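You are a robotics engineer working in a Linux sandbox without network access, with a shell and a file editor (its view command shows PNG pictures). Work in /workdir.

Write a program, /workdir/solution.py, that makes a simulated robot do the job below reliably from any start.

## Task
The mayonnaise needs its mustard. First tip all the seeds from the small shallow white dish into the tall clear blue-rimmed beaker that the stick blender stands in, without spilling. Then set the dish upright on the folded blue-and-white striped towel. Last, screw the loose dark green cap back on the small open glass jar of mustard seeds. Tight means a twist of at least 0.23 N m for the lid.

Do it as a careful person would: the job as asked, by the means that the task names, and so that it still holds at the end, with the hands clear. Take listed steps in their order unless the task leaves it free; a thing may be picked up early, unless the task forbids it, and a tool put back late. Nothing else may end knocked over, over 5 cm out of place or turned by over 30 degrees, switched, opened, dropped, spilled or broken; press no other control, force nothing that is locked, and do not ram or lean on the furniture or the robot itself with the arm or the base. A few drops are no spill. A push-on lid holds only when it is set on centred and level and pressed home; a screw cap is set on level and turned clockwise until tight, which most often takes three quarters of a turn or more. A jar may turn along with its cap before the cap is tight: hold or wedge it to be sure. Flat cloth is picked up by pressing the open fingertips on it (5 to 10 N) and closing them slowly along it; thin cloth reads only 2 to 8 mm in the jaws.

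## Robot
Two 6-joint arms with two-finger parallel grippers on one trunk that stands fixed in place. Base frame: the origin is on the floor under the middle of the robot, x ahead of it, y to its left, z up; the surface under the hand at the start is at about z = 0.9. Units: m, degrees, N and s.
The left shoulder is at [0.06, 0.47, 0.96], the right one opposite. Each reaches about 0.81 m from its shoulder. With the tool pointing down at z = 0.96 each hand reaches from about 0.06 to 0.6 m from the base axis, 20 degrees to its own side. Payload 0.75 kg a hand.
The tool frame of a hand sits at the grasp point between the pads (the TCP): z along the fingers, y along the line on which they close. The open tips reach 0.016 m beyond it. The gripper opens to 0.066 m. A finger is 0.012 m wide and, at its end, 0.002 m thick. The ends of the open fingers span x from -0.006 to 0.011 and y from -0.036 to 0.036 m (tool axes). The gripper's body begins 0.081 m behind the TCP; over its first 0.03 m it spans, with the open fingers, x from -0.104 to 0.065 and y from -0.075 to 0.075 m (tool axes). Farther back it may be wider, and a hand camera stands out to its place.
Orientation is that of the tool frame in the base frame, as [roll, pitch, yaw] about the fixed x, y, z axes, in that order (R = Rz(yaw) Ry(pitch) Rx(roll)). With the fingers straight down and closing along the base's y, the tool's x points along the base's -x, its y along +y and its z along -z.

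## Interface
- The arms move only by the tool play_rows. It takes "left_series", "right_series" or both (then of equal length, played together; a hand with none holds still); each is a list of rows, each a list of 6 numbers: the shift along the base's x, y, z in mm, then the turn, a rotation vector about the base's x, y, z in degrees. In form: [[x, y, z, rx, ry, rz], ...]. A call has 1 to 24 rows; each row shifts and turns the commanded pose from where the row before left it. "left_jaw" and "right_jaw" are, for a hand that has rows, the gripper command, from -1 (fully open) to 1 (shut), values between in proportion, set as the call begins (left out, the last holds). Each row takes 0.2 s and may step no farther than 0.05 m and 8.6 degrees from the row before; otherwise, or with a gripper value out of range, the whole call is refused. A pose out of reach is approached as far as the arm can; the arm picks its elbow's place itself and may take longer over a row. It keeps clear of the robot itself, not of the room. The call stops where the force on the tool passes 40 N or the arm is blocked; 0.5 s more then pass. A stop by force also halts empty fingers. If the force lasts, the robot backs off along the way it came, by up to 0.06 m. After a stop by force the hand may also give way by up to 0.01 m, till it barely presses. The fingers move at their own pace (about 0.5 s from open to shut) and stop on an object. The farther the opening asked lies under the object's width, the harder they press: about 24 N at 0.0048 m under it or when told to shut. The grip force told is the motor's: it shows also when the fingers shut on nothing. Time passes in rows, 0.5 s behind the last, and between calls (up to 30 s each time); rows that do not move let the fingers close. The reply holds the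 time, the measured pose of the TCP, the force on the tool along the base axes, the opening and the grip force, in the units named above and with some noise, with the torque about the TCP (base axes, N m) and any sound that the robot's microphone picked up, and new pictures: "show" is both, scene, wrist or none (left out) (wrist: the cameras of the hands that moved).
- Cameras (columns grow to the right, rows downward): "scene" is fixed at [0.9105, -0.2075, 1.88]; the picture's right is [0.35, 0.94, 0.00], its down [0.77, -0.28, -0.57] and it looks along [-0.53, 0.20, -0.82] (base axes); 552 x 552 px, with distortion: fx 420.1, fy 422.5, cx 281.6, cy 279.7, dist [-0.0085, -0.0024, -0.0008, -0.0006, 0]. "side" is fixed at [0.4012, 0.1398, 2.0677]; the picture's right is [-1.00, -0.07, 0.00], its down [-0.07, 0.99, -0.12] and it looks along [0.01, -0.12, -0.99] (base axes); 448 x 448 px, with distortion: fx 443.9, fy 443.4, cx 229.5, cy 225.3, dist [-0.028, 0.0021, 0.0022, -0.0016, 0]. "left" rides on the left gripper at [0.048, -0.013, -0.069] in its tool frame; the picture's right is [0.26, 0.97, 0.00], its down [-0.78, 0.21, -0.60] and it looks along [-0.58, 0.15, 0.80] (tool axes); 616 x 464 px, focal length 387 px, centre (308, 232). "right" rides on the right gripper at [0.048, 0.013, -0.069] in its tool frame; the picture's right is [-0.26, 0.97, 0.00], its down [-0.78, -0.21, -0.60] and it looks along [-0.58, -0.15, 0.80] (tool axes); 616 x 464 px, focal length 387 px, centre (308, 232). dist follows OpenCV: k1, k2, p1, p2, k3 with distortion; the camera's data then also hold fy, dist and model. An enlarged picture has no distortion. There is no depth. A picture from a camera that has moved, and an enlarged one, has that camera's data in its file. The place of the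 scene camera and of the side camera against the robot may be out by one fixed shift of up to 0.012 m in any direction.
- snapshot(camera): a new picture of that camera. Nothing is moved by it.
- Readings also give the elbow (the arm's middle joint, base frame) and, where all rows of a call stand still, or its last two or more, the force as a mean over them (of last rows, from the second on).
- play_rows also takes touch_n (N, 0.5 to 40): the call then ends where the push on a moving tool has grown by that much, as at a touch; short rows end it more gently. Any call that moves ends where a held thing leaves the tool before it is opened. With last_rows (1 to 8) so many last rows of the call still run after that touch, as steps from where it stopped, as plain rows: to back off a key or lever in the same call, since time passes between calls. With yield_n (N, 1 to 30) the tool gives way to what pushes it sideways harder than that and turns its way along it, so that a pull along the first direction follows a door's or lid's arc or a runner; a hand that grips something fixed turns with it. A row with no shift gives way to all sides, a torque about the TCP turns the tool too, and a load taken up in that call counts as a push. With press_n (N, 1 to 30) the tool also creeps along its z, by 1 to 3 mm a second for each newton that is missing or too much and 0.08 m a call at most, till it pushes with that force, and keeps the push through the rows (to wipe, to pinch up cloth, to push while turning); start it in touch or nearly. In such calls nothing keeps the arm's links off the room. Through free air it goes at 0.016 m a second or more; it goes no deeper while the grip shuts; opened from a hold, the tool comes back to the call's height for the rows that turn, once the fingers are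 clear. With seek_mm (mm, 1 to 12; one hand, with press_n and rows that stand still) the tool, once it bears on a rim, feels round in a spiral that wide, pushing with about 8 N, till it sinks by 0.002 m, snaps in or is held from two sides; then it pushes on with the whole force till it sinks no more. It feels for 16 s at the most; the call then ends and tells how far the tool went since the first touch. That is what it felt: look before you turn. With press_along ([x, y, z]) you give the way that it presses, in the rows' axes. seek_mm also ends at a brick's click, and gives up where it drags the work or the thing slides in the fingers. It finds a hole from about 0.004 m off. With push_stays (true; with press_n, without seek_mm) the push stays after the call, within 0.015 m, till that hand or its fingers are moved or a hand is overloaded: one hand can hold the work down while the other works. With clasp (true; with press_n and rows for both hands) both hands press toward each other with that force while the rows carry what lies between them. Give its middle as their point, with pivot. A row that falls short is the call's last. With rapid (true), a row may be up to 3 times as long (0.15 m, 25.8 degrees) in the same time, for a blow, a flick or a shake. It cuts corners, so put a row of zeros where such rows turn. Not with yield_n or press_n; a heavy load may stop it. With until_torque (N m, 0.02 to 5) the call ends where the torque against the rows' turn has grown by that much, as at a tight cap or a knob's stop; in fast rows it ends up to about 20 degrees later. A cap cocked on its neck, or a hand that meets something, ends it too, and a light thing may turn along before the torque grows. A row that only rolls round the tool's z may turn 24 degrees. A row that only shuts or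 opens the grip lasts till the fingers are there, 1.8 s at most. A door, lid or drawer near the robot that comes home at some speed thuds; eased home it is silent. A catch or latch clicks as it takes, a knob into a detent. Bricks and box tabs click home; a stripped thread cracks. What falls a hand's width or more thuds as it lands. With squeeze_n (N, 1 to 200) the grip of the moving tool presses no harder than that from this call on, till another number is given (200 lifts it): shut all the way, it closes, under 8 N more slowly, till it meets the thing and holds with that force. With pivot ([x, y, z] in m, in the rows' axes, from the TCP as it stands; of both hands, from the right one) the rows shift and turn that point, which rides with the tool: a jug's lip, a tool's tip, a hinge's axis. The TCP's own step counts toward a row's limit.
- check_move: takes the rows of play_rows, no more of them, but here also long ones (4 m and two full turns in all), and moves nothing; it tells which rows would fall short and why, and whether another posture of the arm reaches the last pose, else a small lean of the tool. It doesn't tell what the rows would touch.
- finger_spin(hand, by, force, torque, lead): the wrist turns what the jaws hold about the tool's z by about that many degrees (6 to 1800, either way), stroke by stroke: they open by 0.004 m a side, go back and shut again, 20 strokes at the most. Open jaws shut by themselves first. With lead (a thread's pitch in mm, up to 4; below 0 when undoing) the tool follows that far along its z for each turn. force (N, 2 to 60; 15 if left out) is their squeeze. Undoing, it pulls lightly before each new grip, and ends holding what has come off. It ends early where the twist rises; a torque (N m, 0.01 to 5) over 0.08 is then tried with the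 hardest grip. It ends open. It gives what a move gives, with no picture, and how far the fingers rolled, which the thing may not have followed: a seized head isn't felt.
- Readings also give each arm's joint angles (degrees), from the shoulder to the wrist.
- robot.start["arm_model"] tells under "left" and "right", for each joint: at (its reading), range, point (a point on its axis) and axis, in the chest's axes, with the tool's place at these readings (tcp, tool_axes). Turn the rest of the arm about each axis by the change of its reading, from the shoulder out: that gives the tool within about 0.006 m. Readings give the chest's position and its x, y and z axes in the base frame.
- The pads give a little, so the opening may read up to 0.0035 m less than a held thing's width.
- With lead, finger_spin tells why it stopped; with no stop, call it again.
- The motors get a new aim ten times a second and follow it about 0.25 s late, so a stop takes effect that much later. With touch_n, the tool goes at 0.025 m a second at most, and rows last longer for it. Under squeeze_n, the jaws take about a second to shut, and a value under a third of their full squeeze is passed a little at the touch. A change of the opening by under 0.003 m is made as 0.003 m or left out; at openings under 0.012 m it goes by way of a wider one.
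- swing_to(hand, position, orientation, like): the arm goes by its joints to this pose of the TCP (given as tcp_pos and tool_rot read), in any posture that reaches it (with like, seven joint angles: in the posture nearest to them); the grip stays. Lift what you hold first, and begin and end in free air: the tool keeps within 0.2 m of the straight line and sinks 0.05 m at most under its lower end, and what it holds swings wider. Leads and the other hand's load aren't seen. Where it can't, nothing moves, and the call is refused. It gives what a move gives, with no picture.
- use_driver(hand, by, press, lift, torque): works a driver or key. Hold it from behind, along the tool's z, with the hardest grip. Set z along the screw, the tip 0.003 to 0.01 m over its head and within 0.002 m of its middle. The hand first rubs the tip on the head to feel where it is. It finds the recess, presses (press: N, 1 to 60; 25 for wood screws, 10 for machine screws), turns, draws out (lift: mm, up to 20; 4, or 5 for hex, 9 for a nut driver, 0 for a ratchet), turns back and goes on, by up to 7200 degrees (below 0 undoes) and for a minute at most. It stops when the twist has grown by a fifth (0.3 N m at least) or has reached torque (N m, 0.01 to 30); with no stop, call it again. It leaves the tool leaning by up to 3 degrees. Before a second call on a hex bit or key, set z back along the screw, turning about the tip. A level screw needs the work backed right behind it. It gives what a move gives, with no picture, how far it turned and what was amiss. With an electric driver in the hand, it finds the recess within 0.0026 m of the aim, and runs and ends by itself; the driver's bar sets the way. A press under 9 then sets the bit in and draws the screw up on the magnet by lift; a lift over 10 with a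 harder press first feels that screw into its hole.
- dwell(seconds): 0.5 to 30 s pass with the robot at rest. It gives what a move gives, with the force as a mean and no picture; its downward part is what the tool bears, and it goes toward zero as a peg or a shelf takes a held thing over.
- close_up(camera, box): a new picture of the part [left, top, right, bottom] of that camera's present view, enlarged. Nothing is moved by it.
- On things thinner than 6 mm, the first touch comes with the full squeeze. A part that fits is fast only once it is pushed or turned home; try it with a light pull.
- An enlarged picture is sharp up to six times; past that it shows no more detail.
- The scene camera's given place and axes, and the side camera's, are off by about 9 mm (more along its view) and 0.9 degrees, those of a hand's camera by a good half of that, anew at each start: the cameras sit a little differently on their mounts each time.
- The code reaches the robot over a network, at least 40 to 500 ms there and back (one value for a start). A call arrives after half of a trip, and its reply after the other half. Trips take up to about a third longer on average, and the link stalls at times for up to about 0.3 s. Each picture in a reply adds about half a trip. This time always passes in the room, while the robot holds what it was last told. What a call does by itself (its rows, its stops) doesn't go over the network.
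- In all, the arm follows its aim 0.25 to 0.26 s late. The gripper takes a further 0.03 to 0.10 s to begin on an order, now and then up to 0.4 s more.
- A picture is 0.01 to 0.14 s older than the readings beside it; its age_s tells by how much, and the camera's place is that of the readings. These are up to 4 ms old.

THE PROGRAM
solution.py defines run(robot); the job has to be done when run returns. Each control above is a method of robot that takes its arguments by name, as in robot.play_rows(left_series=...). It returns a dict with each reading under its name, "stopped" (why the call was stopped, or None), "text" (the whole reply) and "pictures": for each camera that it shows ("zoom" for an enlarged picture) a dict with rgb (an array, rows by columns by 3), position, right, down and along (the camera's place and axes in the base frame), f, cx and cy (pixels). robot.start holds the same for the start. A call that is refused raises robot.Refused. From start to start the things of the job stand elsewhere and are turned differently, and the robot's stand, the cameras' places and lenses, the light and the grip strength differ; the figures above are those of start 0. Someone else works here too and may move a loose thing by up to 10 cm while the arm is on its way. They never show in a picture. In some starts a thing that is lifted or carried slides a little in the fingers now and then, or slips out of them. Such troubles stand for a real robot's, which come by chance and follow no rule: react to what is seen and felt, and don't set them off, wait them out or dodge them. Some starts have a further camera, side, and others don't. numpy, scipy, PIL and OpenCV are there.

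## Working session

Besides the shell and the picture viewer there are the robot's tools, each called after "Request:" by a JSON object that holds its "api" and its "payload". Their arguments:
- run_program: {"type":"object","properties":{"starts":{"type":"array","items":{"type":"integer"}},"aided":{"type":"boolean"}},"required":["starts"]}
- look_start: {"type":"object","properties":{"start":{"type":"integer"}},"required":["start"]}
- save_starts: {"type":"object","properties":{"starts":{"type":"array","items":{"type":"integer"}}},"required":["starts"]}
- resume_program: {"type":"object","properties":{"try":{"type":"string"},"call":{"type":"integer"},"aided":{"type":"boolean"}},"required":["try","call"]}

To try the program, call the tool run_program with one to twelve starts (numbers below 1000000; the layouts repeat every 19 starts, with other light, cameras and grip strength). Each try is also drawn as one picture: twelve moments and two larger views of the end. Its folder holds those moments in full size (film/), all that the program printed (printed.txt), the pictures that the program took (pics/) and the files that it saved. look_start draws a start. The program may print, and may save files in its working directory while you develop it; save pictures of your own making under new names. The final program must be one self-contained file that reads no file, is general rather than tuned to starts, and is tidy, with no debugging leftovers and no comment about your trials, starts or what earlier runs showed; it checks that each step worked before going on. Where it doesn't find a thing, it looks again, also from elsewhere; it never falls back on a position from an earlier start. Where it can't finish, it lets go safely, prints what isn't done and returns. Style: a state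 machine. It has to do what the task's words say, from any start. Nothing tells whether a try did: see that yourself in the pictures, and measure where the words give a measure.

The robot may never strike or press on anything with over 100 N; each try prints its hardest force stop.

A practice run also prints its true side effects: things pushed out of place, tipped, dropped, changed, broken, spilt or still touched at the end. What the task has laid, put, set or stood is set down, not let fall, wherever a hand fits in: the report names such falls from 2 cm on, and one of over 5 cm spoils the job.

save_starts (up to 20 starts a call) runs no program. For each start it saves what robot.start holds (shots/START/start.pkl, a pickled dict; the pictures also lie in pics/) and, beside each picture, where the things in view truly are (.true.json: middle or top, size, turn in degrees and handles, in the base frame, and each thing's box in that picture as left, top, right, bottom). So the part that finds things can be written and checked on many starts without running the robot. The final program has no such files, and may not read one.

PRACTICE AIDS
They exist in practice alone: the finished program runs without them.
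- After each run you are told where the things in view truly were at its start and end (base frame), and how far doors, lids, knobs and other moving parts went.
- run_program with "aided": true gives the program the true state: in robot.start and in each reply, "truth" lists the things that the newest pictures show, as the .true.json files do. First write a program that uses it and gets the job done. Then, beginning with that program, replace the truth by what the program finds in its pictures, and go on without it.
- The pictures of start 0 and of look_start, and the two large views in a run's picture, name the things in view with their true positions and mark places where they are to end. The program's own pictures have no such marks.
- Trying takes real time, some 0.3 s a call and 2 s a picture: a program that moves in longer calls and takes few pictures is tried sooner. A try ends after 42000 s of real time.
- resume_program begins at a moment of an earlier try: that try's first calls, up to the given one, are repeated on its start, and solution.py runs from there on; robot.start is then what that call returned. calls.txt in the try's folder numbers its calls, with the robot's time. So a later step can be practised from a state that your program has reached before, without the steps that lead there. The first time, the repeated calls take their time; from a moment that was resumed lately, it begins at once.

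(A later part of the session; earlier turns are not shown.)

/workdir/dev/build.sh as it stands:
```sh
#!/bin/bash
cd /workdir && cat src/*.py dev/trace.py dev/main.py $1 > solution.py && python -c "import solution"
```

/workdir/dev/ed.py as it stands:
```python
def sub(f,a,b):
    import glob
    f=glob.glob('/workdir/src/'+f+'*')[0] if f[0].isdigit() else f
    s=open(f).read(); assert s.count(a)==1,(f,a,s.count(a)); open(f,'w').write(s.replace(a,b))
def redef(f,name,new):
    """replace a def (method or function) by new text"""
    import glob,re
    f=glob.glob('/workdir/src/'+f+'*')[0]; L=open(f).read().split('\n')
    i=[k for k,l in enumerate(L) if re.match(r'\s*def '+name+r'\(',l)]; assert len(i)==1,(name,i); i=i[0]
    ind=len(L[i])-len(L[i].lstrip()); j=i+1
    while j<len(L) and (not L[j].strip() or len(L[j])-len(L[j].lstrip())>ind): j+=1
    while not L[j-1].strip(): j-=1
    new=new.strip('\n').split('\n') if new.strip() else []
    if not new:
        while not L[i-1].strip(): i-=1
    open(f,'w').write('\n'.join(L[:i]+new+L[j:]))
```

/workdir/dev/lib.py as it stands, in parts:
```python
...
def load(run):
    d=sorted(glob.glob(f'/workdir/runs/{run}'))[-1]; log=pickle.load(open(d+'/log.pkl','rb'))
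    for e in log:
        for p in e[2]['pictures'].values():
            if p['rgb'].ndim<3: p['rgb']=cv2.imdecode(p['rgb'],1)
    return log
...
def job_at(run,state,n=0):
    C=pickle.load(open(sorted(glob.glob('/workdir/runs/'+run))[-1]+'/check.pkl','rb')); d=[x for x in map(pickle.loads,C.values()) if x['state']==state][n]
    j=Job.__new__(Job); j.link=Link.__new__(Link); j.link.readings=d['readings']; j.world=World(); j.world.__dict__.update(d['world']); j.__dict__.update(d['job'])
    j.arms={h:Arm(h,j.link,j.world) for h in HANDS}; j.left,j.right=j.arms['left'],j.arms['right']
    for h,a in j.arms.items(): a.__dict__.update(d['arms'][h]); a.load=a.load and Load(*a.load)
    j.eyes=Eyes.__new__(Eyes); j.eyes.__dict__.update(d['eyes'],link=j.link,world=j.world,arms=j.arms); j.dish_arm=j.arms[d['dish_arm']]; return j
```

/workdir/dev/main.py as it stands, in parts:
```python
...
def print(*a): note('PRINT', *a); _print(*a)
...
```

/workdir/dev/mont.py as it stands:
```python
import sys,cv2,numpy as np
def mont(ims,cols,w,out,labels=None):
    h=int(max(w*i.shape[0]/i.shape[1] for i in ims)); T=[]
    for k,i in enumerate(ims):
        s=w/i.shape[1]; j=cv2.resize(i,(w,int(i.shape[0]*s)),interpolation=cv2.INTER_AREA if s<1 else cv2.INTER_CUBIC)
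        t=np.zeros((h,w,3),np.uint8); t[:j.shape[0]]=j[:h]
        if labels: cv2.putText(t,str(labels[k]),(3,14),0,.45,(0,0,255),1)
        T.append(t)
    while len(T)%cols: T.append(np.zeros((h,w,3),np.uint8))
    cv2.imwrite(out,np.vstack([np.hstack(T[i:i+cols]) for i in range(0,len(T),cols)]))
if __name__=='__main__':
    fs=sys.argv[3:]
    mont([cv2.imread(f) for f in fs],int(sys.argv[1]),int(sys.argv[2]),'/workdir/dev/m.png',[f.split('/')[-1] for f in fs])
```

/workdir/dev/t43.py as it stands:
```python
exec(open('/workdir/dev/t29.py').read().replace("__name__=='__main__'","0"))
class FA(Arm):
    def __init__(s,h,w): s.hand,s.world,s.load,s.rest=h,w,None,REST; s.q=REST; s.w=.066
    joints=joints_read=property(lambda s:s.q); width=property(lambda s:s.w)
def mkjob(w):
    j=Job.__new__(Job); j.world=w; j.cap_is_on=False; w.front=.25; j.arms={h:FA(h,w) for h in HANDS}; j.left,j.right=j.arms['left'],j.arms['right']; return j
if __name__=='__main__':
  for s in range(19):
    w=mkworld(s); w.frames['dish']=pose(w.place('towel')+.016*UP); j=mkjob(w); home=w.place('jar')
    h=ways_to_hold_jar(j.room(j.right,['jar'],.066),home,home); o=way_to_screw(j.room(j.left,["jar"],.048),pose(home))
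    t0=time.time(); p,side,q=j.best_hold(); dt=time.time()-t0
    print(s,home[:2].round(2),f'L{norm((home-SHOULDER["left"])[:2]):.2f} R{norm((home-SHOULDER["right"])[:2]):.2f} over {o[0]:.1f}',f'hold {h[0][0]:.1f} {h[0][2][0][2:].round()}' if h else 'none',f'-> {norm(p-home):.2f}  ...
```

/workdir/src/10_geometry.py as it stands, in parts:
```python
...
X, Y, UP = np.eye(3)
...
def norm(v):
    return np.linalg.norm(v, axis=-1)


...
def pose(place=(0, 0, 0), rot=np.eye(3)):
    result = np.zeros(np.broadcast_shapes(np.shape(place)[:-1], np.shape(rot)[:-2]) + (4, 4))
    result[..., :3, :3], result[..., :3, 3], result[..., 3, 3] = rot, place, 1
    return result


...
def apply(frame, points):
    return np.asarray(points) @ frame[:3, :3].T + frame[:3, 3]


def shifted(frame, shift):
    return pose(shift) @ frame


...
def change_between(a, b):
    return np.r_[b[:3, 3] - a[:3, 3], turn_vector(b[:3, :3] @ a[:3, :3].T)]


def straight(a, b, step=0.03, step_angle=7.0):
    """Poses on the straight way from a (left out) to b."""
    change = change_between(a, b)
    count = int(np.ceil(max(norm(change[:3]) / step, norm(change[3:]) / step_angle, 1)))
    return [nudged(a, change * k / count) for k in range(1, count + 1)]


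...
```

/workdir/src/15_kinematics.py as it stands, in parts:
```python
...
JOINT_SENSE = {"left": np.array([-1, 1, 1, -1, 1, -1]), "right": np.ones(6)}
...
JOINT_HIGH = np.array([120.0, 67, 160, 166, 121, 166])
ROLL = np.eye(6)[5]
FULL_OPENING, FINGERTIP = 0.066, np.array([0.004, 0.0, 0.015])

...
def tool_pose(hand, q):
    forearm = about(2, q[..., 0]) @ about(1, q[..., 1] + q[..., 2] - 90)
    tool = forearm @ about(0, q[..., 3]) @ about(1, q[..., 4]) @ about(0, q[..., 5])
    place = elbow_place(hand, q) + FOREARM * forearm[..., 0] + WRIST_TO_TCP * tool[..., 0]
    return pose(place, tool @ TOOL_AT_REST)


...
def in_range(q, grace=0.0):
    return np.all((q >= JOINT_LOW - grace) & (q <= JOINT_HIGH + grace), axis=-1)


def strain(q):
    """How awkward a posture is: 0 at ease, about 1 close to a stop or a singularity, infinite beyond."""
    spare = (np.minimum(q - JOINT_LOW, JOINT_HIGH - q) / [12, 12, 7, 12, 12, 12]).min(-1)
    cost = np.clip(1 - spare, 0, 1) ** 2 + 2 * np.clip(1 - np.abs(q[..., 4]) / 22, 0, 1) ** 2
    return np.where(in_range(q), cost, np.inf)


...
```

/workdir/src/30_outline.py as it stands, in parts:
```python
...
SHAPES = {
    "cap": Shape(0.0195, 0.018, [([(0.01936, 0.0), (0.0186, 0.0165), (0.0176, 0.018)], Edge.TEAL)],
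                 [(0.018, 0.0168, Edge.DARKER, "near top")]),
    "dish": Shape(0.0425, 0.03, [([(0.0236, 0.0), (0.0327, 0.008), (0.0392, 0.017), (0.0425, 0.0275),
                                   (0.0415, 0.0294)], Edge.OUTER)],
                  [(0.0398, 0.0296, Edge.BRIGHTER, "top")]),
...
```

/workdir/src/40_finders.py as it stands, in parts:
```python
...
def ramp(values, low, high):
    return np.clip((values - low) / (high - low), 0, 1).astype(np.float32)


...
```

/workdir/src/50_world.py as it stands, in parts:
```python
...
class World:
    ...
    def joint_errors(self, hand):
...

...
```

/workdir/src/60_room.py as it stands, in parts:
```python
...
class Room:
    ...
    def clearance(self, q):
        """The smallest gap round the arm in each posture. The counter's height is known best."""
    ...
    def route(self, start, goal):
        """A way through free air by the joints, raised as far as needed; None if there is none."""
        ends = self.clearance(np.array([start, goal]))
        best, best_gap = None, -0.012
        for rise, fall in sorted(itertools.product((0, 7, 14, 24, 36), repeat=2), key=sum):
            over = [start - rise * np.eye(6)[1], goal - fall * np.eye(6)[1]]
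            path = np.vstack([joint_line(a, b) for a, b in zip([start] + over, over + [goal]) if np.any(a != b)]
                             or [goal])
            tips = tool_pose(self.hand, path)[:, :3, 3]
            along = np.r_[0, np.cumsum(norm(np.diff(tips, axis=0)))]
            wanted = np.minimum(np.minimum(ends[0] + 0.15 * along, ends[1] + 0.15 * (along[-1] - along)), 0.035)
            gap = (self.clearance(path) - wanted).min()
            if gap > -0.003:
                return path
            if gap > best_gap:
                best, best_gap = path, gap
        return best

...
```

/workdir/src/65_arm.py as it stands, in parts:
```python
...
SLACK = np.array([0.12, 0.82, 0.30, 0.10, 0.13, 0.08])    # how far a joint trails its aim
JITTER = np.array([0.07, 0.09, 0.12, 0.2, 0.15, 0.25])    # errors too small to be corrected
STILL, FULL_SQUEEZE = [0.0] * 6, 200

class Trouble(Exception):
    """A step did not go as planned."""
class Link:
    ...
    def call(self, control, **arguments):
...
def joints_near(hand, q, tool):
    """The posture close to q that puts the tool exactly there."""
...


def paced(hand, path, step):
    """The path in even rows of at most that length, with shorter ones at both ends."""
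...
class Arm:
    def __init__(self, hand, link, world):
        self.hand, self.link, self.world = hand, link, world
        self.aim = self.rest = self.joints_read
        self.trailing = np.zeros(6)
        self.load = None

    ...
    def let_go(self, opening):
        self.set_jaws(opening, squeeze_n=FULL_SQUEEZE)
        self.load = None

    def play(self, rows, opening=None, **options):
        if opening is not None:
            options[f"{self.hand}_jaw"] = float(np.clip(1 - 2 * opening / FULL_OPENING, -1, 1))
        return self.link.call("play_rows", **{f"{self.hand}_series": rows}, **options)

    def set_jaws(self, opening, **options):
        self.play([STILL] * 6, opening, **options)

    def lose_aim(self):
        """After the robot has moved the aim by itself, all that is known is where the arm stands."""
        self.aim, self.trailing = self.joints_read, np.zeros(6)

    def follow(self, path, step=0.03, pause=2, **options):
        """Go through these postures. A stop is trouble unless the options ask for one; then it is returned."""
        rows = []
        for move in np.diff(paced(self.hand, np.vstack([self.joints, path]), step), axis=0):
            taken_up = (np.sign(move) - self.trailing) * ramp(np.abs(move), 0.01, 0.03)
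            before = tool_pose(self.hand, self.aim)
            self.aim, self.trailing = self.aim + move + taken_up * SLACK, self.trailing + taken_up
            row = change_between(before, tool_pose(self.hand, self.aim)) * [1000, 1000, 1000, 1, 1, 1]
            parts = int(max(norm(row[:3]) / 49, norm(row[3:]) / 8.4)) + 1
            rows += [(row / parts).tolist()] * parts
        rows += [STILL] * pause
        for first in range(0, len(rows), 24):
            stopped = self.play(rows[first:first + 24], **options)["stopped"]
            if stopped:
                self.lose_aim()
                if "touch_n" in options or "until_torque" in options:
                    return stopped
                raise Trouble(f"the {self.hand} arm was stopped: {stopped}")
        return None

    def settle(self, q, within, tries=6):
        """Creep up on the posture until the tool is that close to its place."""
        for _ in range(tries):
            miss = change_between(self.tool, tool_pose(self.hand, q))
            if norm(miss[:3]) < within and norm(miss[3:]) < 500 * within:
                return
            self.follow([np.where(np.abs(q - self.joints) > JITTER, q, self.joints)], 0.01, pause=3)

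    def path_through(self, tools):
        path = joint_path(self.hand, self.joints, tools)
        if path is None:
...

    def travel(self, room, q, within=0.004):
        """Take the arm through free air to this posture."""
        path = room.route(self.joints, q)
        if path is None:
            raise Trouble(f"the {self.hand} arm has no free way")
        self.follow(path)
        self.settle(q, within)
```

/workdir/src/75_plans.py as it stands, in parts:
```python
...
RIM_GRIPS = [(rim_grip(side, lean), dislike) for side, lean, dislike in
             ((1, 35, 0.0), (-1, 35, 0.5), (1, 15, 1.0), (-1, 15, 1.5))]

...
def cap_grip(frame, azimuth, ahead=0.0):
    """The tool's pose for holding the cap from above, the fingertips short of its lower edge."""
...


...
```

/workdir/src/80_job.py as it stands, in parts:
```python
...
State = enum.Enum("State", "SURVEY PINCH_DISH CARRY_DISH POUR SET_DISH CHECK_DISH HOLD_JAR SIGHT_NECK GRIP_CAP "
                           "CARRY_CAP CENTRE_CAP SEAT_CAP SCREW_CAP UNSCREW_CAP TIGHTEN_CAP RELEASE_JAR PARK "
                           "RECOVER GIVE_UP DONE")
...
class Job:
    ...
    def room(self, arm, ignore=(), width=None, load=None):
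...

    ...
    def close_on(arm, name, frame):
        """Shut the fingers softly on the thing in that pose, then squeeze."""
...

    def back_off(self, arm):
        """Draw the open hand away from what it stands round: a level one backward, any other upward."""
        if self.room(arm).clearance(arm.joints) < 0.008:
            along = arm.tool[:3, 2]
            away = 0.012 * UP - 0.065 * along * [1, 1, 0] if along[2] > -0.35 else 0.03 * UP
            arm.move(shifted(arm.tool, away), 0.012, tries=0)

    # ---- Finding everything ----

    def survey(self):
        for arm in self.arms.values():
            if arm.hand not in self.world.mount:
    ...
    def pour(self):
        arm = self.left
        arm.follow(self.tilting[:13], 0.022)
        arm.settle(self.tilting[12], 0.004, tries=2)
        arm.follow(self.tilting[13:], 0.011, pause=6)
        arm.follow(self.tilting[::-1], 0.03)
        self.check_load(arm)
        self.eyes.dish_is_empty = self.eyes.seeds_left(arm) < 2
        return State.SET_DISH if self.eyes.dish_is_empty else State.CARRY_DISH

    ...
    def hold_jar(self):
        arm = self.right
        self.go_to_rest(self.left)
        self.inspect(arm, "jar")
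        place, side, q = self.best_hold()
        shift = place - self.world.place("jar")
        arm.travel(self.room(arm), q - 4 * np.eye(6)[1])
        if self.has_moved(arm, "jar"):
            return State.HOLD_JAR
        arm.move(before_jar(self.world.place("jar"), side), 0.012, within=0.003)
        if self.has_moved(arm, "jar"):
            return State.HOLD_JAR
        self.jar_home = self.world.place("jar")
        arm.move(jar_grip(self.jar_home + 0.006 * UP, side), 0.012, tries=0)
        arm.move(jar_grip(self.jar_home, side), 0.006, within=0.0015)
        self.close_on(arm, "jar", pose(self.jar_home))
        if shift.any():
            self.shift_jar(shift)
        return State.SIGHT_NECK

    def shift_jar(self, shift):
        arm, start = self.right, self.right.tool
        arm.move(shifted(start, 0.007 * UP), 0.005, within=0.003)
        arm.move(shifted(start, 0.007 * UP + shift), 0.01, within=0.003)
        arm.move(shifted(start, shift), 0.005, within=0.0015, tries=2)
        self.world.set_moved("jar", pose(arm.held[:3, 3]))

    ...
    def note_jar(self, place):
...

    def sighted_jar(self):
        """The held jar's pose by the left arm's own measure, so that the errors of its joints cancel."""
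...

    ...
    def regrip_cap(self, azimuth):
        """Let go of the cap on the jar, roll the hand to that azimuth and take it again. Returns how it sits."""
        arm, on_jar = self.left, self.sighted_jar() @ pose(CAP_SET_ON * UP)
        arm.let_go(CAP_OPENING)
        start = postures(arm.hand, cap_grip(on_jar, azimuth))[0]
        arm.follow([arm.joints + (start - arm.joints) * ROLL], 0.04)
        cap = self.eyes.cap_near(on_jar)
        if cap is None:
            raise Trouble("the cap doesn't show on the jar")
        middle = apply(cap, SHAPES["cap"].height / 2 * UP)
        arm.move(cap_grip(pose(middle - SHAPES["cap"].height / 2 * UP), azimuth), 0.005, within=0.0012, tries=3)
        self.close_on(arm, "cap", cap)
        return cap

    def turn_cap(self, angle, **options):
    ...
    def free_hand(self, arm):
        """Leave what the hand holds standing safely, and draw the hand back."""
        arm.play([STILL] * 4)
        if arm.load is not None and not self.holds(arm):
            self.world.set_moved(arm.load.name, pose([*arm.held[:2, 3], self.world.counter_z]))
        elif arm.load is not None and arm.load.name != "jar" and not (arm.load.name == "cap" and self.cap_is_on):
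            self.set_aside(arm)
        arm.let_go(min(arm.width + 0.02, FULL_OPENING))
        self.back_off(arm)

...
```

```bash
cd /workdir; python - <<'EOF'
exec(open('dev/ed.py').read())
sub('75','((1, 35, 0.0), (-1, 35, 0.5), (1, 15, 1.0), (-1, 15, 1.5))','((1, 35, 0.0), (-1, 35, 0.5), (1, 15, 1.0), (-1, 15, 1.5), (-1, 44, 1.5))')
sub('80','''        arm.follow(self.tilting[:13], 0.022)
        arm.settle(self.tilting[12], 0.004, tries=2)
        arm.follow(self.tilting[13:], 0.011, pause=6)''','''        arm.follow(self.tilting[:14], 0.02)
        arm.settle(self.tilting[13], 0.004, tries=2)
        arm.follow(self.tilting[14:], 0.011, pause=6)''')
sub('15','''    return np.where(in_range(q), cost, np.inf)''','''    return np.where(in_range(q) & (np.abs(q[..., 4]) > STRAIGHT_WRIST), cost, np.inf)''')
sub('15','''ROLL = np.eye(6)[5]
''','''LOWER, ROLL = np.eye(6)[[1, 5]]
STRAIGHT_WRIST = 12.0
''')
sub('60','[start - rise * np.eye(6)[1], goal - fall * np.eye(6)[1]]','[start - rise * LOWER, goal - fall * LOWER]')
sub('80','q - 4 * np.eye(6)[1]','q - 4 * LOWER')
sub('65','self.aim = self.rest = self.joints_read','self.aim = self.rest = self.arrived = self.joints_read')
redef('65','set_jaws','''
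    def row_to(self, aim):
        """The row that takes the joints' aim there."""
        row = change_between(*tool_pose(self.hand, np.array([self.aim, aim]))) * [1000, 1000, 1000, 1, 1, 1]
        self.aim = aim
        return row

    def note_creep(self):
        """A standing joint creeps toward its aim, and then trails it by less."""
        self.trailing = np.clip(self.trailing - (self.joints_read - self.arrived) / SLACK, -1, 1)
        self.arrived = self.joints_read

    def set_jaws(self, opening, bearing=0.0, **options):
        """Move the fingers. The arm rests meanwhile so that it doesn't creep, or bears down a little."""
        self.note_creep()
        row = self.row_to(self.aim + (bearing * LOWER - self.trailing) * SLACK)
        self.trailing = bearing * LOWER
        self.play([row.tolist()] + [STILL] * 5, opening, **options)
''')
redef('65','play','''
    def play(self, rows, opening=None, **options):
        """Play the rows. A stop is trouble unless the options ask for one; then it is returned."""
        if opening is not None:
            options[f"{self.hand}_jaw"] = float(np.clip(1 - 2 * opening / FULL_OPENING, -1, 1))
        reply = self.link.call("play_rows", **{f"{self.hand}_series": rows}, **options)
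        astray = "out of reach" in reply["text"] or np.any(np.abs(self.aim - self.joints_read) > MOST_LAG)
        if reply["stopped"] or astray:
            self.aim, self.arrived, self.trailing = self.joints_read, self.joints_read, np.zeros(6)
            if not reply["stopped"] or "until_torque" not in options:
                raise Trouble(f"the {self.hand} arm didn't get there: {reply['stopped'] or 'it fell short'}")
        return reply["stopped"]
''')
redef('65','lose_aim','')
redef('65','follow','''
    def follow(self, path, step=0.03, pause=2, **options):
        """Go through these postures; whether a stop that the options ask for has ended the move."""
        self.note_creep()
        rows = []
        for move in np.diff(paced(self.hand, np.vstack([self.joints, path]), step), axis=0):
            taken_up = (np.sign(move) - self.trailing) * ramp(np.abs(move), 0.01, 0.03)
            row = self.row_to(self.aim + move + taken_up * SLACK)
            self.trailing = self.trailing + taken_up
            parts = int(max(norm(row[:3]) / 49, norm(row[3:]) / 8.4)) + 1
            rows += [((row / parts).tolist(), self.aim)] * parts
        rows += [(STILL, self.aim)] * pause
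        for first in range(0, len(rows) - pause, 24):
            series, aims = zip(*rows[first:first + 24])
            self.aim = aims[-1]
            if self.play(list(series), **options):
                return True
        self.arrived = self.joints_read
        return False

    def swing(self, q):
        """Go to the posture by the robot's own joint move."""
        aim, trailing = q - self.world.joint_errors(self.hand), np.sign(q - self.joints)
        tool = tool_pose(self.hand, aim)
        reply = self.link.call("swing_to", hand=self.hand, position=tool[:3, 3].tolist(),
                               orientation=Rotation.from_matrix(tool[:3, :3]).as_euler("xyz", True).tolist(),
                               like=np.insert(aim * JOINT_SENSE[self.hand], 2, 0).tolist())
        self.aim, self.arrived, self.trailing = aim, self.joints_read, trailing
        self.check_arrival(reply)
''')
sub('65','''        astray = "out of reach" in reply["text"] or np.any(np.abs(self.aim - self.joints_read) > MOST_LAG)
        if reply["stopped"] or astray:
            self.aim, self.arrived, self.trailing = self.joints_read, self.joints_read, np.zeros(6)
            if not reply["stopped"] or "until_torque" not in options:
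                raise Trouble(f"the {self.hand} arm didn't get there: {reply['stopped'] or 'it fell short'}")
        return reply["stopped"]
''','''        self.check_arrival(reply)
        return reply["stopped"]

    def check_arrival(self, reply):
        """Where the arm was stopped or fell short, its aim is where it stands; only a stop on torque is wanted."""
        astray = "out of reach" in reply["text"] or np.any(np.abs(self.aim - self.joints_read) > MOST_LAG)
        if reply["stopped"] or astray:
            self.aim, self.arrived, self.trailing = self.joints_read, self.joints_read, np.zeros(6)
            if "torque grew" not in str(reply["stopped"]):
                raise Trouble(f"the {self.hand} arm didn't get there: {reply['stopped'] or 'it fell short'}")
''')
sub('65','''"""Play the rows. A stop is trouble unless the options ask for one; then it is returned."""''','''"""Play the rows; why they were stopped, if they were."""''')
sub('65','''STILL, FULL_SQUEEZE''','''MOST_LAG = np.array([4.0, 4, 4, 20, 8, 20])
STILL, FULL_SQUEEZE''')
redef('65','travel','''
    def travel(self, room, q, within=0.004):
        """Take the arm through free air to this posture. Rows can't steer a straight wrist, so it swings past that."""
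        path = room.route(self.joints, q)
        if path is None:
            raise Trouble(f"the {self.hand} arm has no free way")
        straight_wrist = np.flatnonzero(np.abs(path[:-1, 4]) < STRAIGHT_WRIST)
        if len(straight_wrist):
            self.follow(path[:straight_wrist[0] + 1])
            path = path[straight_wrist[-1] + 1:]
            self.swing(path[0])
        self.follow(path)
        self.settle(q, within)
''')
sub('80','''        if shift.any():
            self.shift_jar(shift)
        return State.SIGHT_NECK''','''        if shift.any():
            self.shift_jar(shift)
        arm.set_jaws(0, bearing=0.7)
        return State.SIGHT_NECK''')
sub('80','arm.move(shifted(start, shift), 0.005, within=0.0015, tries=2)','arm.move(shifted(start, shift - 0.001 * UP), 0.005, within=0.002, tries=2)')
sub('80','''        middle = apply(cap, SHAPES["cap"].height / 2 * UP)
        arm.move(cap_grip(pose(middle - SHAPES["cap"].height / 2 * UP), azimuth), 0.005, within=0.0012, tries=3)
        self.close_on(arm, "cap", cap)
        return cap
''','''        level = pose(apply(cap, SHAPES["cap"].height / 2 * UP) - SHAPES["cap"].height / 2 * UP)
        self.note_jar(np.r_[level[:2, 3], self.sighted_jar()[2, 3]])
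        arm.move(cap_grip(level, azimuth), 0.005, within=0.0012, tries=3)
        self.close_on(arm, "cap", cap)
''')
sub('80',' and take it again. Returns how it sits.',' and take it again.')
redef('80','back_off','''
    def back_off(self, arm):
        """Draw the open hand away from what it stands round: a level one backward, any other upward."""
        if self.room(arm).clearance(arm.joints) < 0.012:
            along = arm.tool[:3, 2]
            away = 0.012 * UP - 0.065 * along * [1, 1, 0] if along[2] > -0.35 else 0.03 * UP
            path = [arm.joints]
            for tool in straight(arm.tool, shifted(arm.tool, away), 0.004):
                path.append(joints_near(arm.hand, path[-1], tool))
            arm.follow(path, 0.012)
''')
EOF
dev/build.sh && echo built && timeout 560 python dev/t43.py 2>&1 | tail -22 | cut -c1-200
```

```text
built
0 [0.31 0.01] L0.52 R0.54 over inf hold 1.6 [136.   0. -44.  -0.] -> 0.04 side 0 [136.   0. -44.  -0.] 1.0s
1 [0.29 0.02] L0.51 R0.54 over inf hold 1.6 [137.   0. -44.   0.] -> 0.03 side 0 [137.   0. -44.   0.] 1.0s
2 [0.34 0.05] L0.50 R0.59 over inf hold 1.6 [125.  -0. -40.   0.] -> 0.02 side 0 [125.  -0. -40.   0.] 1.5s
3 [0.33 0.11] L0.46 R0.64 over 0.0 hold 2.0 [111.  41. -40. -28.] -> 0.00 side -15 [111.  41. -40. -28.] 1.8s
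4 [0.48 0.15] L0.53 R0.75 over inf hold 2.3 [ 82.  30. -23. -26.] -> 0.09 side -8 [ 82.  30. -23. -26.] 0.5s
5 [0.41 0.1 ] L0.51 R0.67 over inf hold 1.6 [106.  -0. -31.   0.] -> 0.03 side 0 [106.  -0. -31.   0.] 1.9s
6 [0.34 0.2 ] L0.38 R0.73 over 0.0 hold 1.7 [ 91.   0. -24.   0.] -> 0.00 side 0 [ 91.   0. -24.   0.] 1.7s
7 [0.28 0.18] L0.37 R0.68 over 0.0 hold 1.6 [104.   0. -30.  -0.] -> 0.00 side 0 [104.   0. -30.  -0.] 1.5s
8 [0.34 0.13] L0.44 R0.66 over 0.0 hold 1.6 [110.  -0. -33.   0.] -> 0.00 side 0 [110.  -0. -33.   0.] 1.9s
9 [0.31 0.21] L0.37 R0.72 over 0.0 hold 1.7 [ 93.  -0. -25.   0.] -> 0.00 side 0 [ 93.  -0. -25.   0.] 1.4s
10 [0.37 0.08] L0.49 R0.63 over 0.3 hold 1.6 [116.   0. -36.  -0.] -> 0.01 side 0 [116.   0. -36.  -0.] 1.8s
11 [0.34 0.08] L0.49 R0.61 over 0.0 hold 1.6 [120.  -0. -38.  -0.] -> 0.00 side 0 [120.  -0. -38.  -0.] 1.5s
12 [ 0.41 -0.01] L0.59 R0.58 over inf hold 1.9 [125.  39. -46. -24.] -> 0.10 side -15 [125.  39. -46. -24.] 0.9s
13 [ 0.36 -0.  ] L0.56 R0.56 over inf hold 1.6 [133.   0. -43.  -0.] -> 0.07 side 0 [133.   0. -43.  -0.] 1.1s
14 [0.36 0.12] L0.46 R0.66 over 0.0 hold 1.6 [109.  -0. -33.  -0.] -> 0.00 side 0 [109.  -0. -33.  -0.] 1.7s
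15 [0.36 0.16] L0.43 R0.70 over 0.0 hold 1.6 [100.   0. -29.  -0.] -> 0.00 side 0 [100.   0. -29.  -0.] 2.0s
16 [0.32 0.1 ] L0.45 R0.63 over 0.0 hold 1.8 [116.  21. -38. -15.] -> 0.00 side -15 [114.  40. -41. -28.] 1.4s
17 [0.29 0.16] L0.39 R0.67 over 0.0 hold 1.6 [107.  -0. -32.   0.] -> 0.00 side 0 [107.  -0. -32.   0.] 1.3s
18 [0.37 0.14] L0.45 R0.68 over 0.0 hold 1.6 [104.   0. -31.  -0.] -> 0.00 side 0 [104.   0. -31.  -0.] 1.8s
```

```bash
cd /workdir; python - <<'EOF'
exec(open('dev/ed.py').read())
redef('65','row_to','')
redef('65','play','''
    def play(self, aims, opening=None, **options):
        """Send the joints' aim through these postures, one to a row; why that was stopped, if it was."""
        tools = tool_pose(self.hand, np.array([self.aim, *aims]))
        rows = [(change_between(a, b) * [1000, 1000, 1000, 1, 1, 1]).round(4).tolist() for a, b in zip(tools, tools[1:])]
        if opening is not None:
            options[f"{self.hand}_jaw"] = float(np.clip(1 - 2 * opening / FULL_OPENING, -1, 1))
        reply = self.link.call("play_rows", **{f"{self.hand}_series": rows}, **options)
        self.aim = aims[-1]
        self.check_arrival(reply)
        return reply["stopped"]
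''')
redef('65','set_jaws','''
    def set_jaws(self, opening, bearing=0.0, **options):
        """Move the fingers. The arm rests meanwhile so that it doesn't creep, or bears down a little."""
        self.note_creep()
        aim = self.aim + (bearing * LOWER - self.trailing) * SLACK
        self.trailing = bearing * LOWER
        self.play([aim] * 6, opening, **options)
''')
redef('65','follow','''
    def follow(self, path, step=0.03, pause=2, **options):
        """Go through these postures; whether a stop on torque has ended the move."""
        self.note_creep()
        aims = [self.aim]
        for move in np.diff(paced(self.hand, np.vstack([self.joints, path]), step), axis=0):
            taken_up = (np.sign(move) - self.trailing) * ramp(np.abs(move), 0.01, 0.03)
            self.trailing = self.trailing + taken_up
            ends = np.array([aims[-1], aims[-1] + move + taken_up * SLACK])
            row = change_between(*tool_pose(self.hand, ends))
            aims += list(np.linspace(*ends, int(max(norm(row[:3]) / 0.045, norm(row[3:]) / 8.2)) + 2)[1:])
        aims += [aims[-1]] * pause
        for first in range(1, len(aims) - pause, 24):
            if self.play(aims[first:first + 24], **options):
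                return True
        self.arrived = self.joints_read
        return False
''')
sub('65','STILL, FULL_SQUEEZE = [0.0] * 6, 200','FULL_SQUEEZE = 200')
sub('80','arm.play([STILL] * 4)','arm.play([arm.aim] * 4)')
EOF
grep -n STILL src/*; dev/build.sh && echo built; cat > dev/n.sh <<'EOF'
#!/bin/bash
# n.sh run [from [to]] : notes without the routine sightings
sed -n "/${2:-SURVEY}/,/${3:-XXXX}/p" /workdir/runs/$1/notes.txt | grep -v "^\[[0-9]*\] \(see.*chi [0-9]*$\|  no\|mount\)" | cut -c1-${W:-190}
EOF
chmod +x dev/n.sh
```

```text
built
```

Request:
{"api": "run_program", "payload": {"starts": [0,3,4,9], "aided": true}}

```text
start 0: the program ran to its end; ended at 454 s after 294 calls; force stops 0; side effects: none; picture: runs/017_start0/film.png
truly, at the start (base frame, m): dish of mustard seeds middle [0.485, 0.097, 0.915], turned 118.0 degrees; blending beaker middle [0.643, 0.228, 0.977], turned -90.0 degrees; folded tea towel middle [0.444, -0.195, 0.908], turned 80.0 degrees; mustard seed jar middle [0.314, 0.012, 0.95], turned 101.0 degrees; lid middle [0.42, 0.2, 0.909], turned -90.0 degrees; double base unit drawer middle [0.478, -0.337, 0.778], slid to 0.0 (shut 0.0, open 0.475); top drawer middle [0.479, 0.315, 0.78], slid to 0.0 (shut 0.0, open 0.475)
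truly, at the end (base frame, m): dish of mustard seeds middle [0.452, -0.191, 0.932], turned 73.0 degrees; blending beaker middle [0.643, 0.228, 0.977], turned -90.0 degrees; folded tea towel middle [0.444, -0.195, 0.908], turned 80.0 degrees; mustard seed jar middle [0.316, 0.011, 0.95], turned 101.0 degrees; double base unit drawer middle [0.478, -0.337, 0.778], slid to 0.0 (shut 0.0, open 0.475)
truly, parts that move: double base unit drawer slides from 0 (shut) to 475 (open) mm: 0 at the start, 0 to 0 on the way, 0 at the end; top drawer slides from 0 (shut) to 475 (open) mm: 0 at the start, 0 to 0 on the way, 0 at the end; blender turbo key slides from 0 (shut) to 2 (open) mm: -0 at the start, -0 to -0 on the way, -0 at the end; blender on key slides from 0 (shut) to 2 (open) mm: -0 at the start, -0 to -0 on the way, -0 at the end; speed dial turns from 0 (shut) to 160 (open) degrees: 0 at the start, 0 to 0 on the way, 0 at the end; socket switch turns from -9 (shut) to 9 (open) degrees: 9 at the start, 9 to 9 on the way, 9 at the end
CARRY_DISH: the left arm didn't get there: stopped in row 7 (left hand): the held thing left the tool; the commanded pose is now the measured one
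CARRY_CAP: the left arm didn't get there: it fell short
SIGHT_NECK: the left arm didn't get there: it fell short
The cap is tightened with 0.38 N m after 260 degrees.
The seeds are in the beaker, the dish is on the towel and the cap is tight.

start 3: the program ran to its end; ended at 624 s after 430 calls; force stops 2, the hardest at 40 N; side effects: none; picture: runs/017_start3/film.png
truly, at the start (base frame, m): dish of mustard seeds middle [0.478, 0.094, 0.915], turned -9.0 degrees; blending beaker middle [0.643, 0.278, 0.977], turned -90.0 degrees; folded tea towel middle [0.337, -0.087, 0.908], turned 43.0 degrees; mustard seed jar middle [0.334, 0.106, 0.95], turned 172.0 degrees; lid middle [0.42, 0.25, 0.909], turned -90.0 degrees; top drawer middle [0.479, 0.365, 0.78], slid to 0.0 (shut 0.0, open 0.475); blender turbo key middle [0.695, 0.296, 1.203], slid to -0.0 (shut 0.0, open 0.002); blender shaft middle [0.67, 0.287, 1.0], turned -70.0 degrees; blender on key middle [0.701, 0.298, 1.227], slid to -0.0 (shut 0.0, open 0.002); stick blender middle [0.719, 0.304, 1.171], turned -70.0 degrees; pestle middle [0.63, -0.62, 0.919], turned -10.0 degrees
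truly, at the end (base frame, m): dish of mustard seeds middle [0.337, -0.087, 0.932], turned -31.0 degrees; blending beaker middle [0.643, 0.278, 0.977], turned -90.0 degrees; folded tea towel middle [0.339, -0.087, 0.908], turned 43.0 degrees; mustard seed jar middle [0.336, 0.104, 0.95], turned 171.0 degrees; lid middle [0.336, 0.104, 0.995], turned -14.0 degrees; blender turbo key middle [0.695, 0.296, 1.203], slid to -0.0 (shut 0.0, open 0.002); top drawer middle [0.479, 0.365, 0.78], slid to 0.0 (shut 0.0, open 0.475); pestle middle [0.63, -0.62, 0.919], turned -10.0 degrees
truly, parts that move: top drawer slides from 0 (shut) to 475 (open) mm: 0 at the start, 0 to 0 on the way, 0 at the end; blender turbo key slides from 0 (shut) to 2 (open) mm: -0 at the start, -0 to -0 on the way, -0 at the end; blender on key slides from 0 (shut) to 2 (open) mm: -0 at the start, -0 to -0 on the way, -0 at the end; speed dial turns from 0 (shut) to 160 (open) degrees: 0 at the start, 0 to 0 on the way, 0 at the end; socket switch turns from -9 (shut) to 9 (open) degrees: 9 at the start, 9 to 9 on the way, 9 at the end; second drawer slides from 0 (shut) to 475 (open) mm: 0 at the start, 0 to 0 on the way, 0 at the end; double base unit drawer slides from 0 (shut) to 475 (open) mm: 0 at the start, 0 to 0 on the way, 0 at the end; third drawer slides from 0 (shut) to 475 (open) mm: 0 at the start, 0 to 0 on the way, 0 at the end
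SET_DISH: the left arm didn't get there: stopped in row 19 (left hand): the held thing left the tool; the commanded pose is now the measured one
PINCH_DISH: the left arm didn't get there: it fell short
CENTRE_CAP: the left arm didn't get there: stopped in row 3 (left hand): the force on the tool passed its limit at 40 N (the readings are from after the stop) (hand on the other arm); the commanded pose is now the measured one
CENTRE_CAP: the left arm didn't get there: stopped in row 4 (left hand): the force on the tool passed its limit at 40 N (the readings are from after the stop) (hand on the other arm); the commanded pose is now the measured one
The cap is tightened with 0.30 N m after 258 degrees.
The seeds are in the beaker, the dish is on the towel and the cap is tight.

start 4: the program ran to its end; ended at 447 s after 321 calls; force stops 0; side effects: none; picture: runs/017_start4/film.png
truly, at the start (base frame, m): dish of mustard seeds middle [0.44, 0.02, 0.915], turned 179.0 degrees; blending beaker middle [0.643, 0.228, 0.977], turned -90.0 degrees; folded tea towel middle [0.401, -0.237, 0.908], turned -152.0 degrees; mustard seed jar middle [0.484, 0.153, 0.95], turned -161.0 degrees; lid middle [0.42, 0.2, 0.909], turned -90.0 degrees; double base unit drawer middle [0.478, -0.337, 0.778], slid to 0.0 (shut 0.0, open 0.475); top drawer middle [0.479, 0.315, 0.78], slid to 0.0 (shut 0.0, open 0.475)
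truly, at the end (base frame, m): dish of mustard seeds middle [0.413, -0.231, 0.932], turned 119.0 degrees; blending beaker middle [0.643, 0.228, 0.977], turned -90.0 degrees; folded tea towel middle [0.401, -0.236, 0.908], turned -152.0 degrees; mustard seed jar middle [0.481, 0.152, 0.95], turned -167.0 degrees; lid middle [0.481, 0.152, 0.995], turned 80.0 degrees; double base unit drawer middle [0.478, -0.337, 0.778], slid to 0.0 (shut 0.0, open 0.475)
truly, parts that move: double base unit drawer slides from 0 (shut) to 475 (open) mm: 0 at the start, 0 to 0 on the way, 0 at the end; top drawer slides from 0 (shut) to 475 (open) mm: 0 at the start, 0 to 0 on the way, 0 at the end; blender turbo key slides from 0 (shut) to 2 (open) mm: -0 at the start, -0 to -0 on the way, -0 at the end; blender on key slides from 0 (shut) to 2 (open) mm: -0 at the start, -0 to -0 on the way, -0 at the end; speed dial turns from 0 (shut) to 160 (open) degrees: 0 at the start, 0 to 0 on the way, 0 at the end; socket switch turns from -9 (shut) to 9 (open) degrees: 9 at the start, 9 to 9 on the way, 9 at the end; second drawer slides from 0 (shut) to 475 (open) mm: 0 at the start, 0 to 0 on the way, 0 at the end; third drawer slides from 0 (shut) to 475 (open) mm: 0 at the start, 0 to 0 on the way, 0 at the end
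The cap is tightened with 0.41 N m after 291 degrees.
The seeds are in the beaker, the dish is on the towel and the cap is tight.

start 9: the program ran to its end; ended at 353 s after 197 calls; force stops 0; side effects: none; picture: runs/017_start9/film.png
truly, at the start (base frame, m): dish of mustard seeds middle [0.458, 0.095, 0.915], turned 97.0 degrees; blending beaker middle [0.643, 0.278, 0.977], turned -90.0 degrees; folded tea towel middle [0.387, -0.124, 0.908], turned 40.0 degrees; mustard seed jar middle [0.313, 0.206, 0.95], turned 139.0 degrees; lid middle [0.42, 0.25, 0.909], turned -90.0 degrees; top drawer middle [0.479, 0.365, 0.78], slid to 0.0 (shut 0.0, open 0.475); blender turbo key middle [0.695, 0.296, 1.203], slid to -0.0 (shut 0.0, open 0.002); blender shaft middle [0.67, 0.287, 1.0], turned -70.0 degrees; pestle middle [0.63, -0.62, 0.919], turned -10.0 degrees; blender on key middle [0.701, 0.298, 1.227], slid to -0.0 (shut 0.0, open 0.002); stick blender middle [0.719, 0.304, 1.171], turned -70.0 degrees
truly, at the end (base frame, m): dish of mustard seeds middle [0.387, -0.127, 0.932], turned 111.0 degrees; blending beaker middle [0.643, 0.278, 0.977], turned -90.0 degrees; folded tea towel middle [0.387, -0.125, 0.908], turned 39.0 degrees; mustard seed jar middle [0.306, 0.21, 0.95], turned 141.0 degrees; lid middle [0.306, 0.21, 0.995], turned 74.0 degrees; blender turbo key middle [0.695, 0.296, 1.203], slid to -0.0 (shut 0.0, open 0.002); top drawer middle [0.479, 0.365, 0.78], slid to 0.0 (shut 0.0, open 0.475); blender on key middle [0.701, 0.298, 1.227], slid to -0.0 (shut 0.0, open 0.002); blender shaft middle [0.67, 0.287, 1.0], turned -70.0 degrees; stick blender middle [0.719, 0.304, 1.171], turned -70.0 degrees
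truly, parts that move: top drawer slides from 0 (shut) to 475 (open) mm: 0 at the start, 0 to 0 on the way, 0 at the end; blender turbo key slides from 0 (shut) to 2 (open) mm: -0 at the start, -0 to -0 on the way, -0 at the end; blender on key slides from 0 (shut) to 2 (open) mm: -0 at the start, -0 to -0 on the way, -0 at the end; speed dial turns from 0 (shut) to 160 (open) degrees: 0 at the start, 0 to 0 on the way, 0 at the end; socket switch turns from -9 (shut) to 9 (open) degrees: 9 at the start, 9 to 9 on the way, 9 at the end; second drawer slides from 0 (shut) to 475 (open) mm: 0 at the start, 0 to 0 on the way, 0 at the end; double base unit drawer slides from 0 (shut) to 475 (open) mm: 0 at the start, 0 to 0 on the way, 0 at the end; third drawer slides from 0 (shut) to 475 (open) mm: 0 at the start, 0 to 0 on the way, 0 at the end
The cap is tightened with 0.36 N m after 276 degrees.
The seeds are in the beaker, the dish is on the towel and the cap is tight.
```

```bash
cd /workdir; cat src/*.py > dev/last_good.py; dev/n.sh 017_start0 PINCH_DISH POUR | head -16; dev/n.sh 017_start3 POUR CHECK_DISH | head -22; python - <<'EOF' 2>&1 | tail -40
exec(open('/workdir/dev/lib.py').read())
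for run in ('017_start0','017_start3'):
    log=load(run)
    for i,e in enumerate(log):
        r=e[2]
        if 'out of reach' in r.get('text','') or 'other arm' in r.get('text',''): print(run,i,[l for l in r['text'].split('\n') if 'reach' in l or 'other arm' in l][0][50:],(np.delete(r['left_joint angles'],2)*JOINT_SENSE['left']),np.delete(r['right_joint angles'],2))
    j=job_at(run,'PARK'); print(j.world.joint_errors('left'),j.world.joint_errors('right'))
EOF
grep -n "fell short" runs/017_start[03]/notes.txt
```

```text
[28] ===== PINCH_DISH t 21.300
[39] held dish m0.87 s0.23 w3.0 F18 depth 11.4 [0.488 0.094 0.917] tilt 2 | [0.485, 0.095, 0.917] yaw 115 tilt 5
[39] ===== CARRY_DISH t 38.300
[41] held dish m0.91 s0.25 w3.0 F18 depth 10.6 [0.487 0.094 0.939] tilt 0 | [0.485, 0.096, 0.939] yaw 115 tilt 3
[44] STOPPED play_rows stopped in row 7 (left hand): the held thing left the tool; the commanded pose is now the measured one
[44] PRINT CARRY_DISH: the left arm didn't get there: stopped in row 7 (left hand): the held thing left the tool; the commanded pose is now the measured one
[44] ===== RECOVER t 43.900
[48] ===== PINCH_DISH t 50.600
[62] held dish m0.73 s0.26 w6.7 F24 depth 11.3 [0.459 0.102 0.915] tilt 0 | [0.457, 0.104, 0.919] yaw 105 tilt 7
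[62] ===== CARRY_DISH t 73.600
[64] held dish m0.74 s0.26 w6.7 F24 depth 11.4 [0.459 0.102 0.938] tilt 0 | [0.457, 0.105, 0.942] yaw 105 tilt 7
[68] held dish m0.80 s0.26 w6.7 F24 depth 11.5 [0.562 0.197 1.102] tilt 1 | [0.559, 0.201, 1.105] yaw 126 tilt 7
[71] ===== POUR t 81.200
[89] ===== PINCH_DISH t 118.400
[106] held dish m0.84 s0.24 w7.3 F24 depth 14.6 [ 0.424 -0.005  0.918] tilt 1 | [0.428, -0.001, 0.916] yaw 81 tilt 3
[106] ===== SET_DISH t 145.700
[55] ===== POUR t 65.800
[62] held dish m0.59 s0.42 w1.7 F32 depth 6.7 [0.554 0.238 1.094] tilt 2 | [0.553, 0.243, 1.083] yaw 54 tilt 3
[63] seeds left 0.029
[63] ===== SET_DISH t 88.200
[64] held dish m0.60 s0.42 w1.7 F32 depth 6.8 [0.554 0.238 1.094] tilt 2 | [0.553, 0.242, 1.083] yaw 54 tilt 3
[67] STOPPED play_rows stopped in row 19 (left hand): the held thing left the tool; the commanded pose is now the measured one
[67] PRINT SET_DISH: the left arm didn't get there: stopped in row 19 (left hand): the held thing left the tool; the commanded pose is now the measured one
[67] ===== RECOVER t 94.300
[71] ===== PINCH_DISH t 100.700
[75] PRINT PINCH_DISH: the left arm didn't get there: it fell short
[75] ===== RECOVER t 110.800
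[79] ===== PINCH_DISH t 117.200
[94] held dish m1.00 s0.61 w7.2 F33 depth 13.5 [ 0.348 -0.104  0.93 ] tilt 1 | [0.347, -0.1, 0.932] yaw -33 tilt 1
[94] ===== SET_DISH t 140.000
[96] held dish m0.92 s0.63 w7.2 F33 depth 13.3 [ 0.347 -0.104  0.957] tilt 1 | [0.345, -0.1, 0.959] yaw -33 tilt 0
[99] held dish m0.99 s0.61 w7.2 F33 depth 14.0 [ 0.34  -0.091  0.972] tilt 1 | [0.338, -0.087, 0.974] yaw -31 tilt 1
[106] ===== CHECK_DISH t 154.700
[ 0.2368  0.0083 -0.1141 -2.3343 -0.972   2.4859] [ 0.2875  0.3676 -0.1184 -2.1418  1.3075  0.5886]
017_start3 218 l passed its limit at 40 N (the readings are from after the stop) (hand on the other arm); the commanded pose is now the measured one [-57.1  21.2  68.    3.6  92.6 -24.6] [ 71.8  32.   96.2  40.8 -37.9 -35.6]
017_start3 309 l passed its limit at 40 N (the readings are from after the stop) (hand on the other arm); the commanded pose is now the measured one [-57.8  20.4  69.2   5.5  90.4 -26.1] [ 71.9  32.   96.5  40.8 -38.4 -34.5]
[ 0.5635 -0.3097  0.4003 -3.666  -2.5768 -2.1771] [-0.3837  0.4411  0.0192 -0.6621  2.1444  5.6944]
runs/017_start0/notes.txt:77:[171] PRINT CARRY_CAP: the left arm didn't get there: it fell short
runs/017_start0/notes.txt:83:[192] PRINT SIGHT_NECK: the left arm didn't get there: it fell short
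runs/017_start3/notes.txt:42:[75] PRINT PINCH_DISH: the left arm didn't get there: it fell short
```

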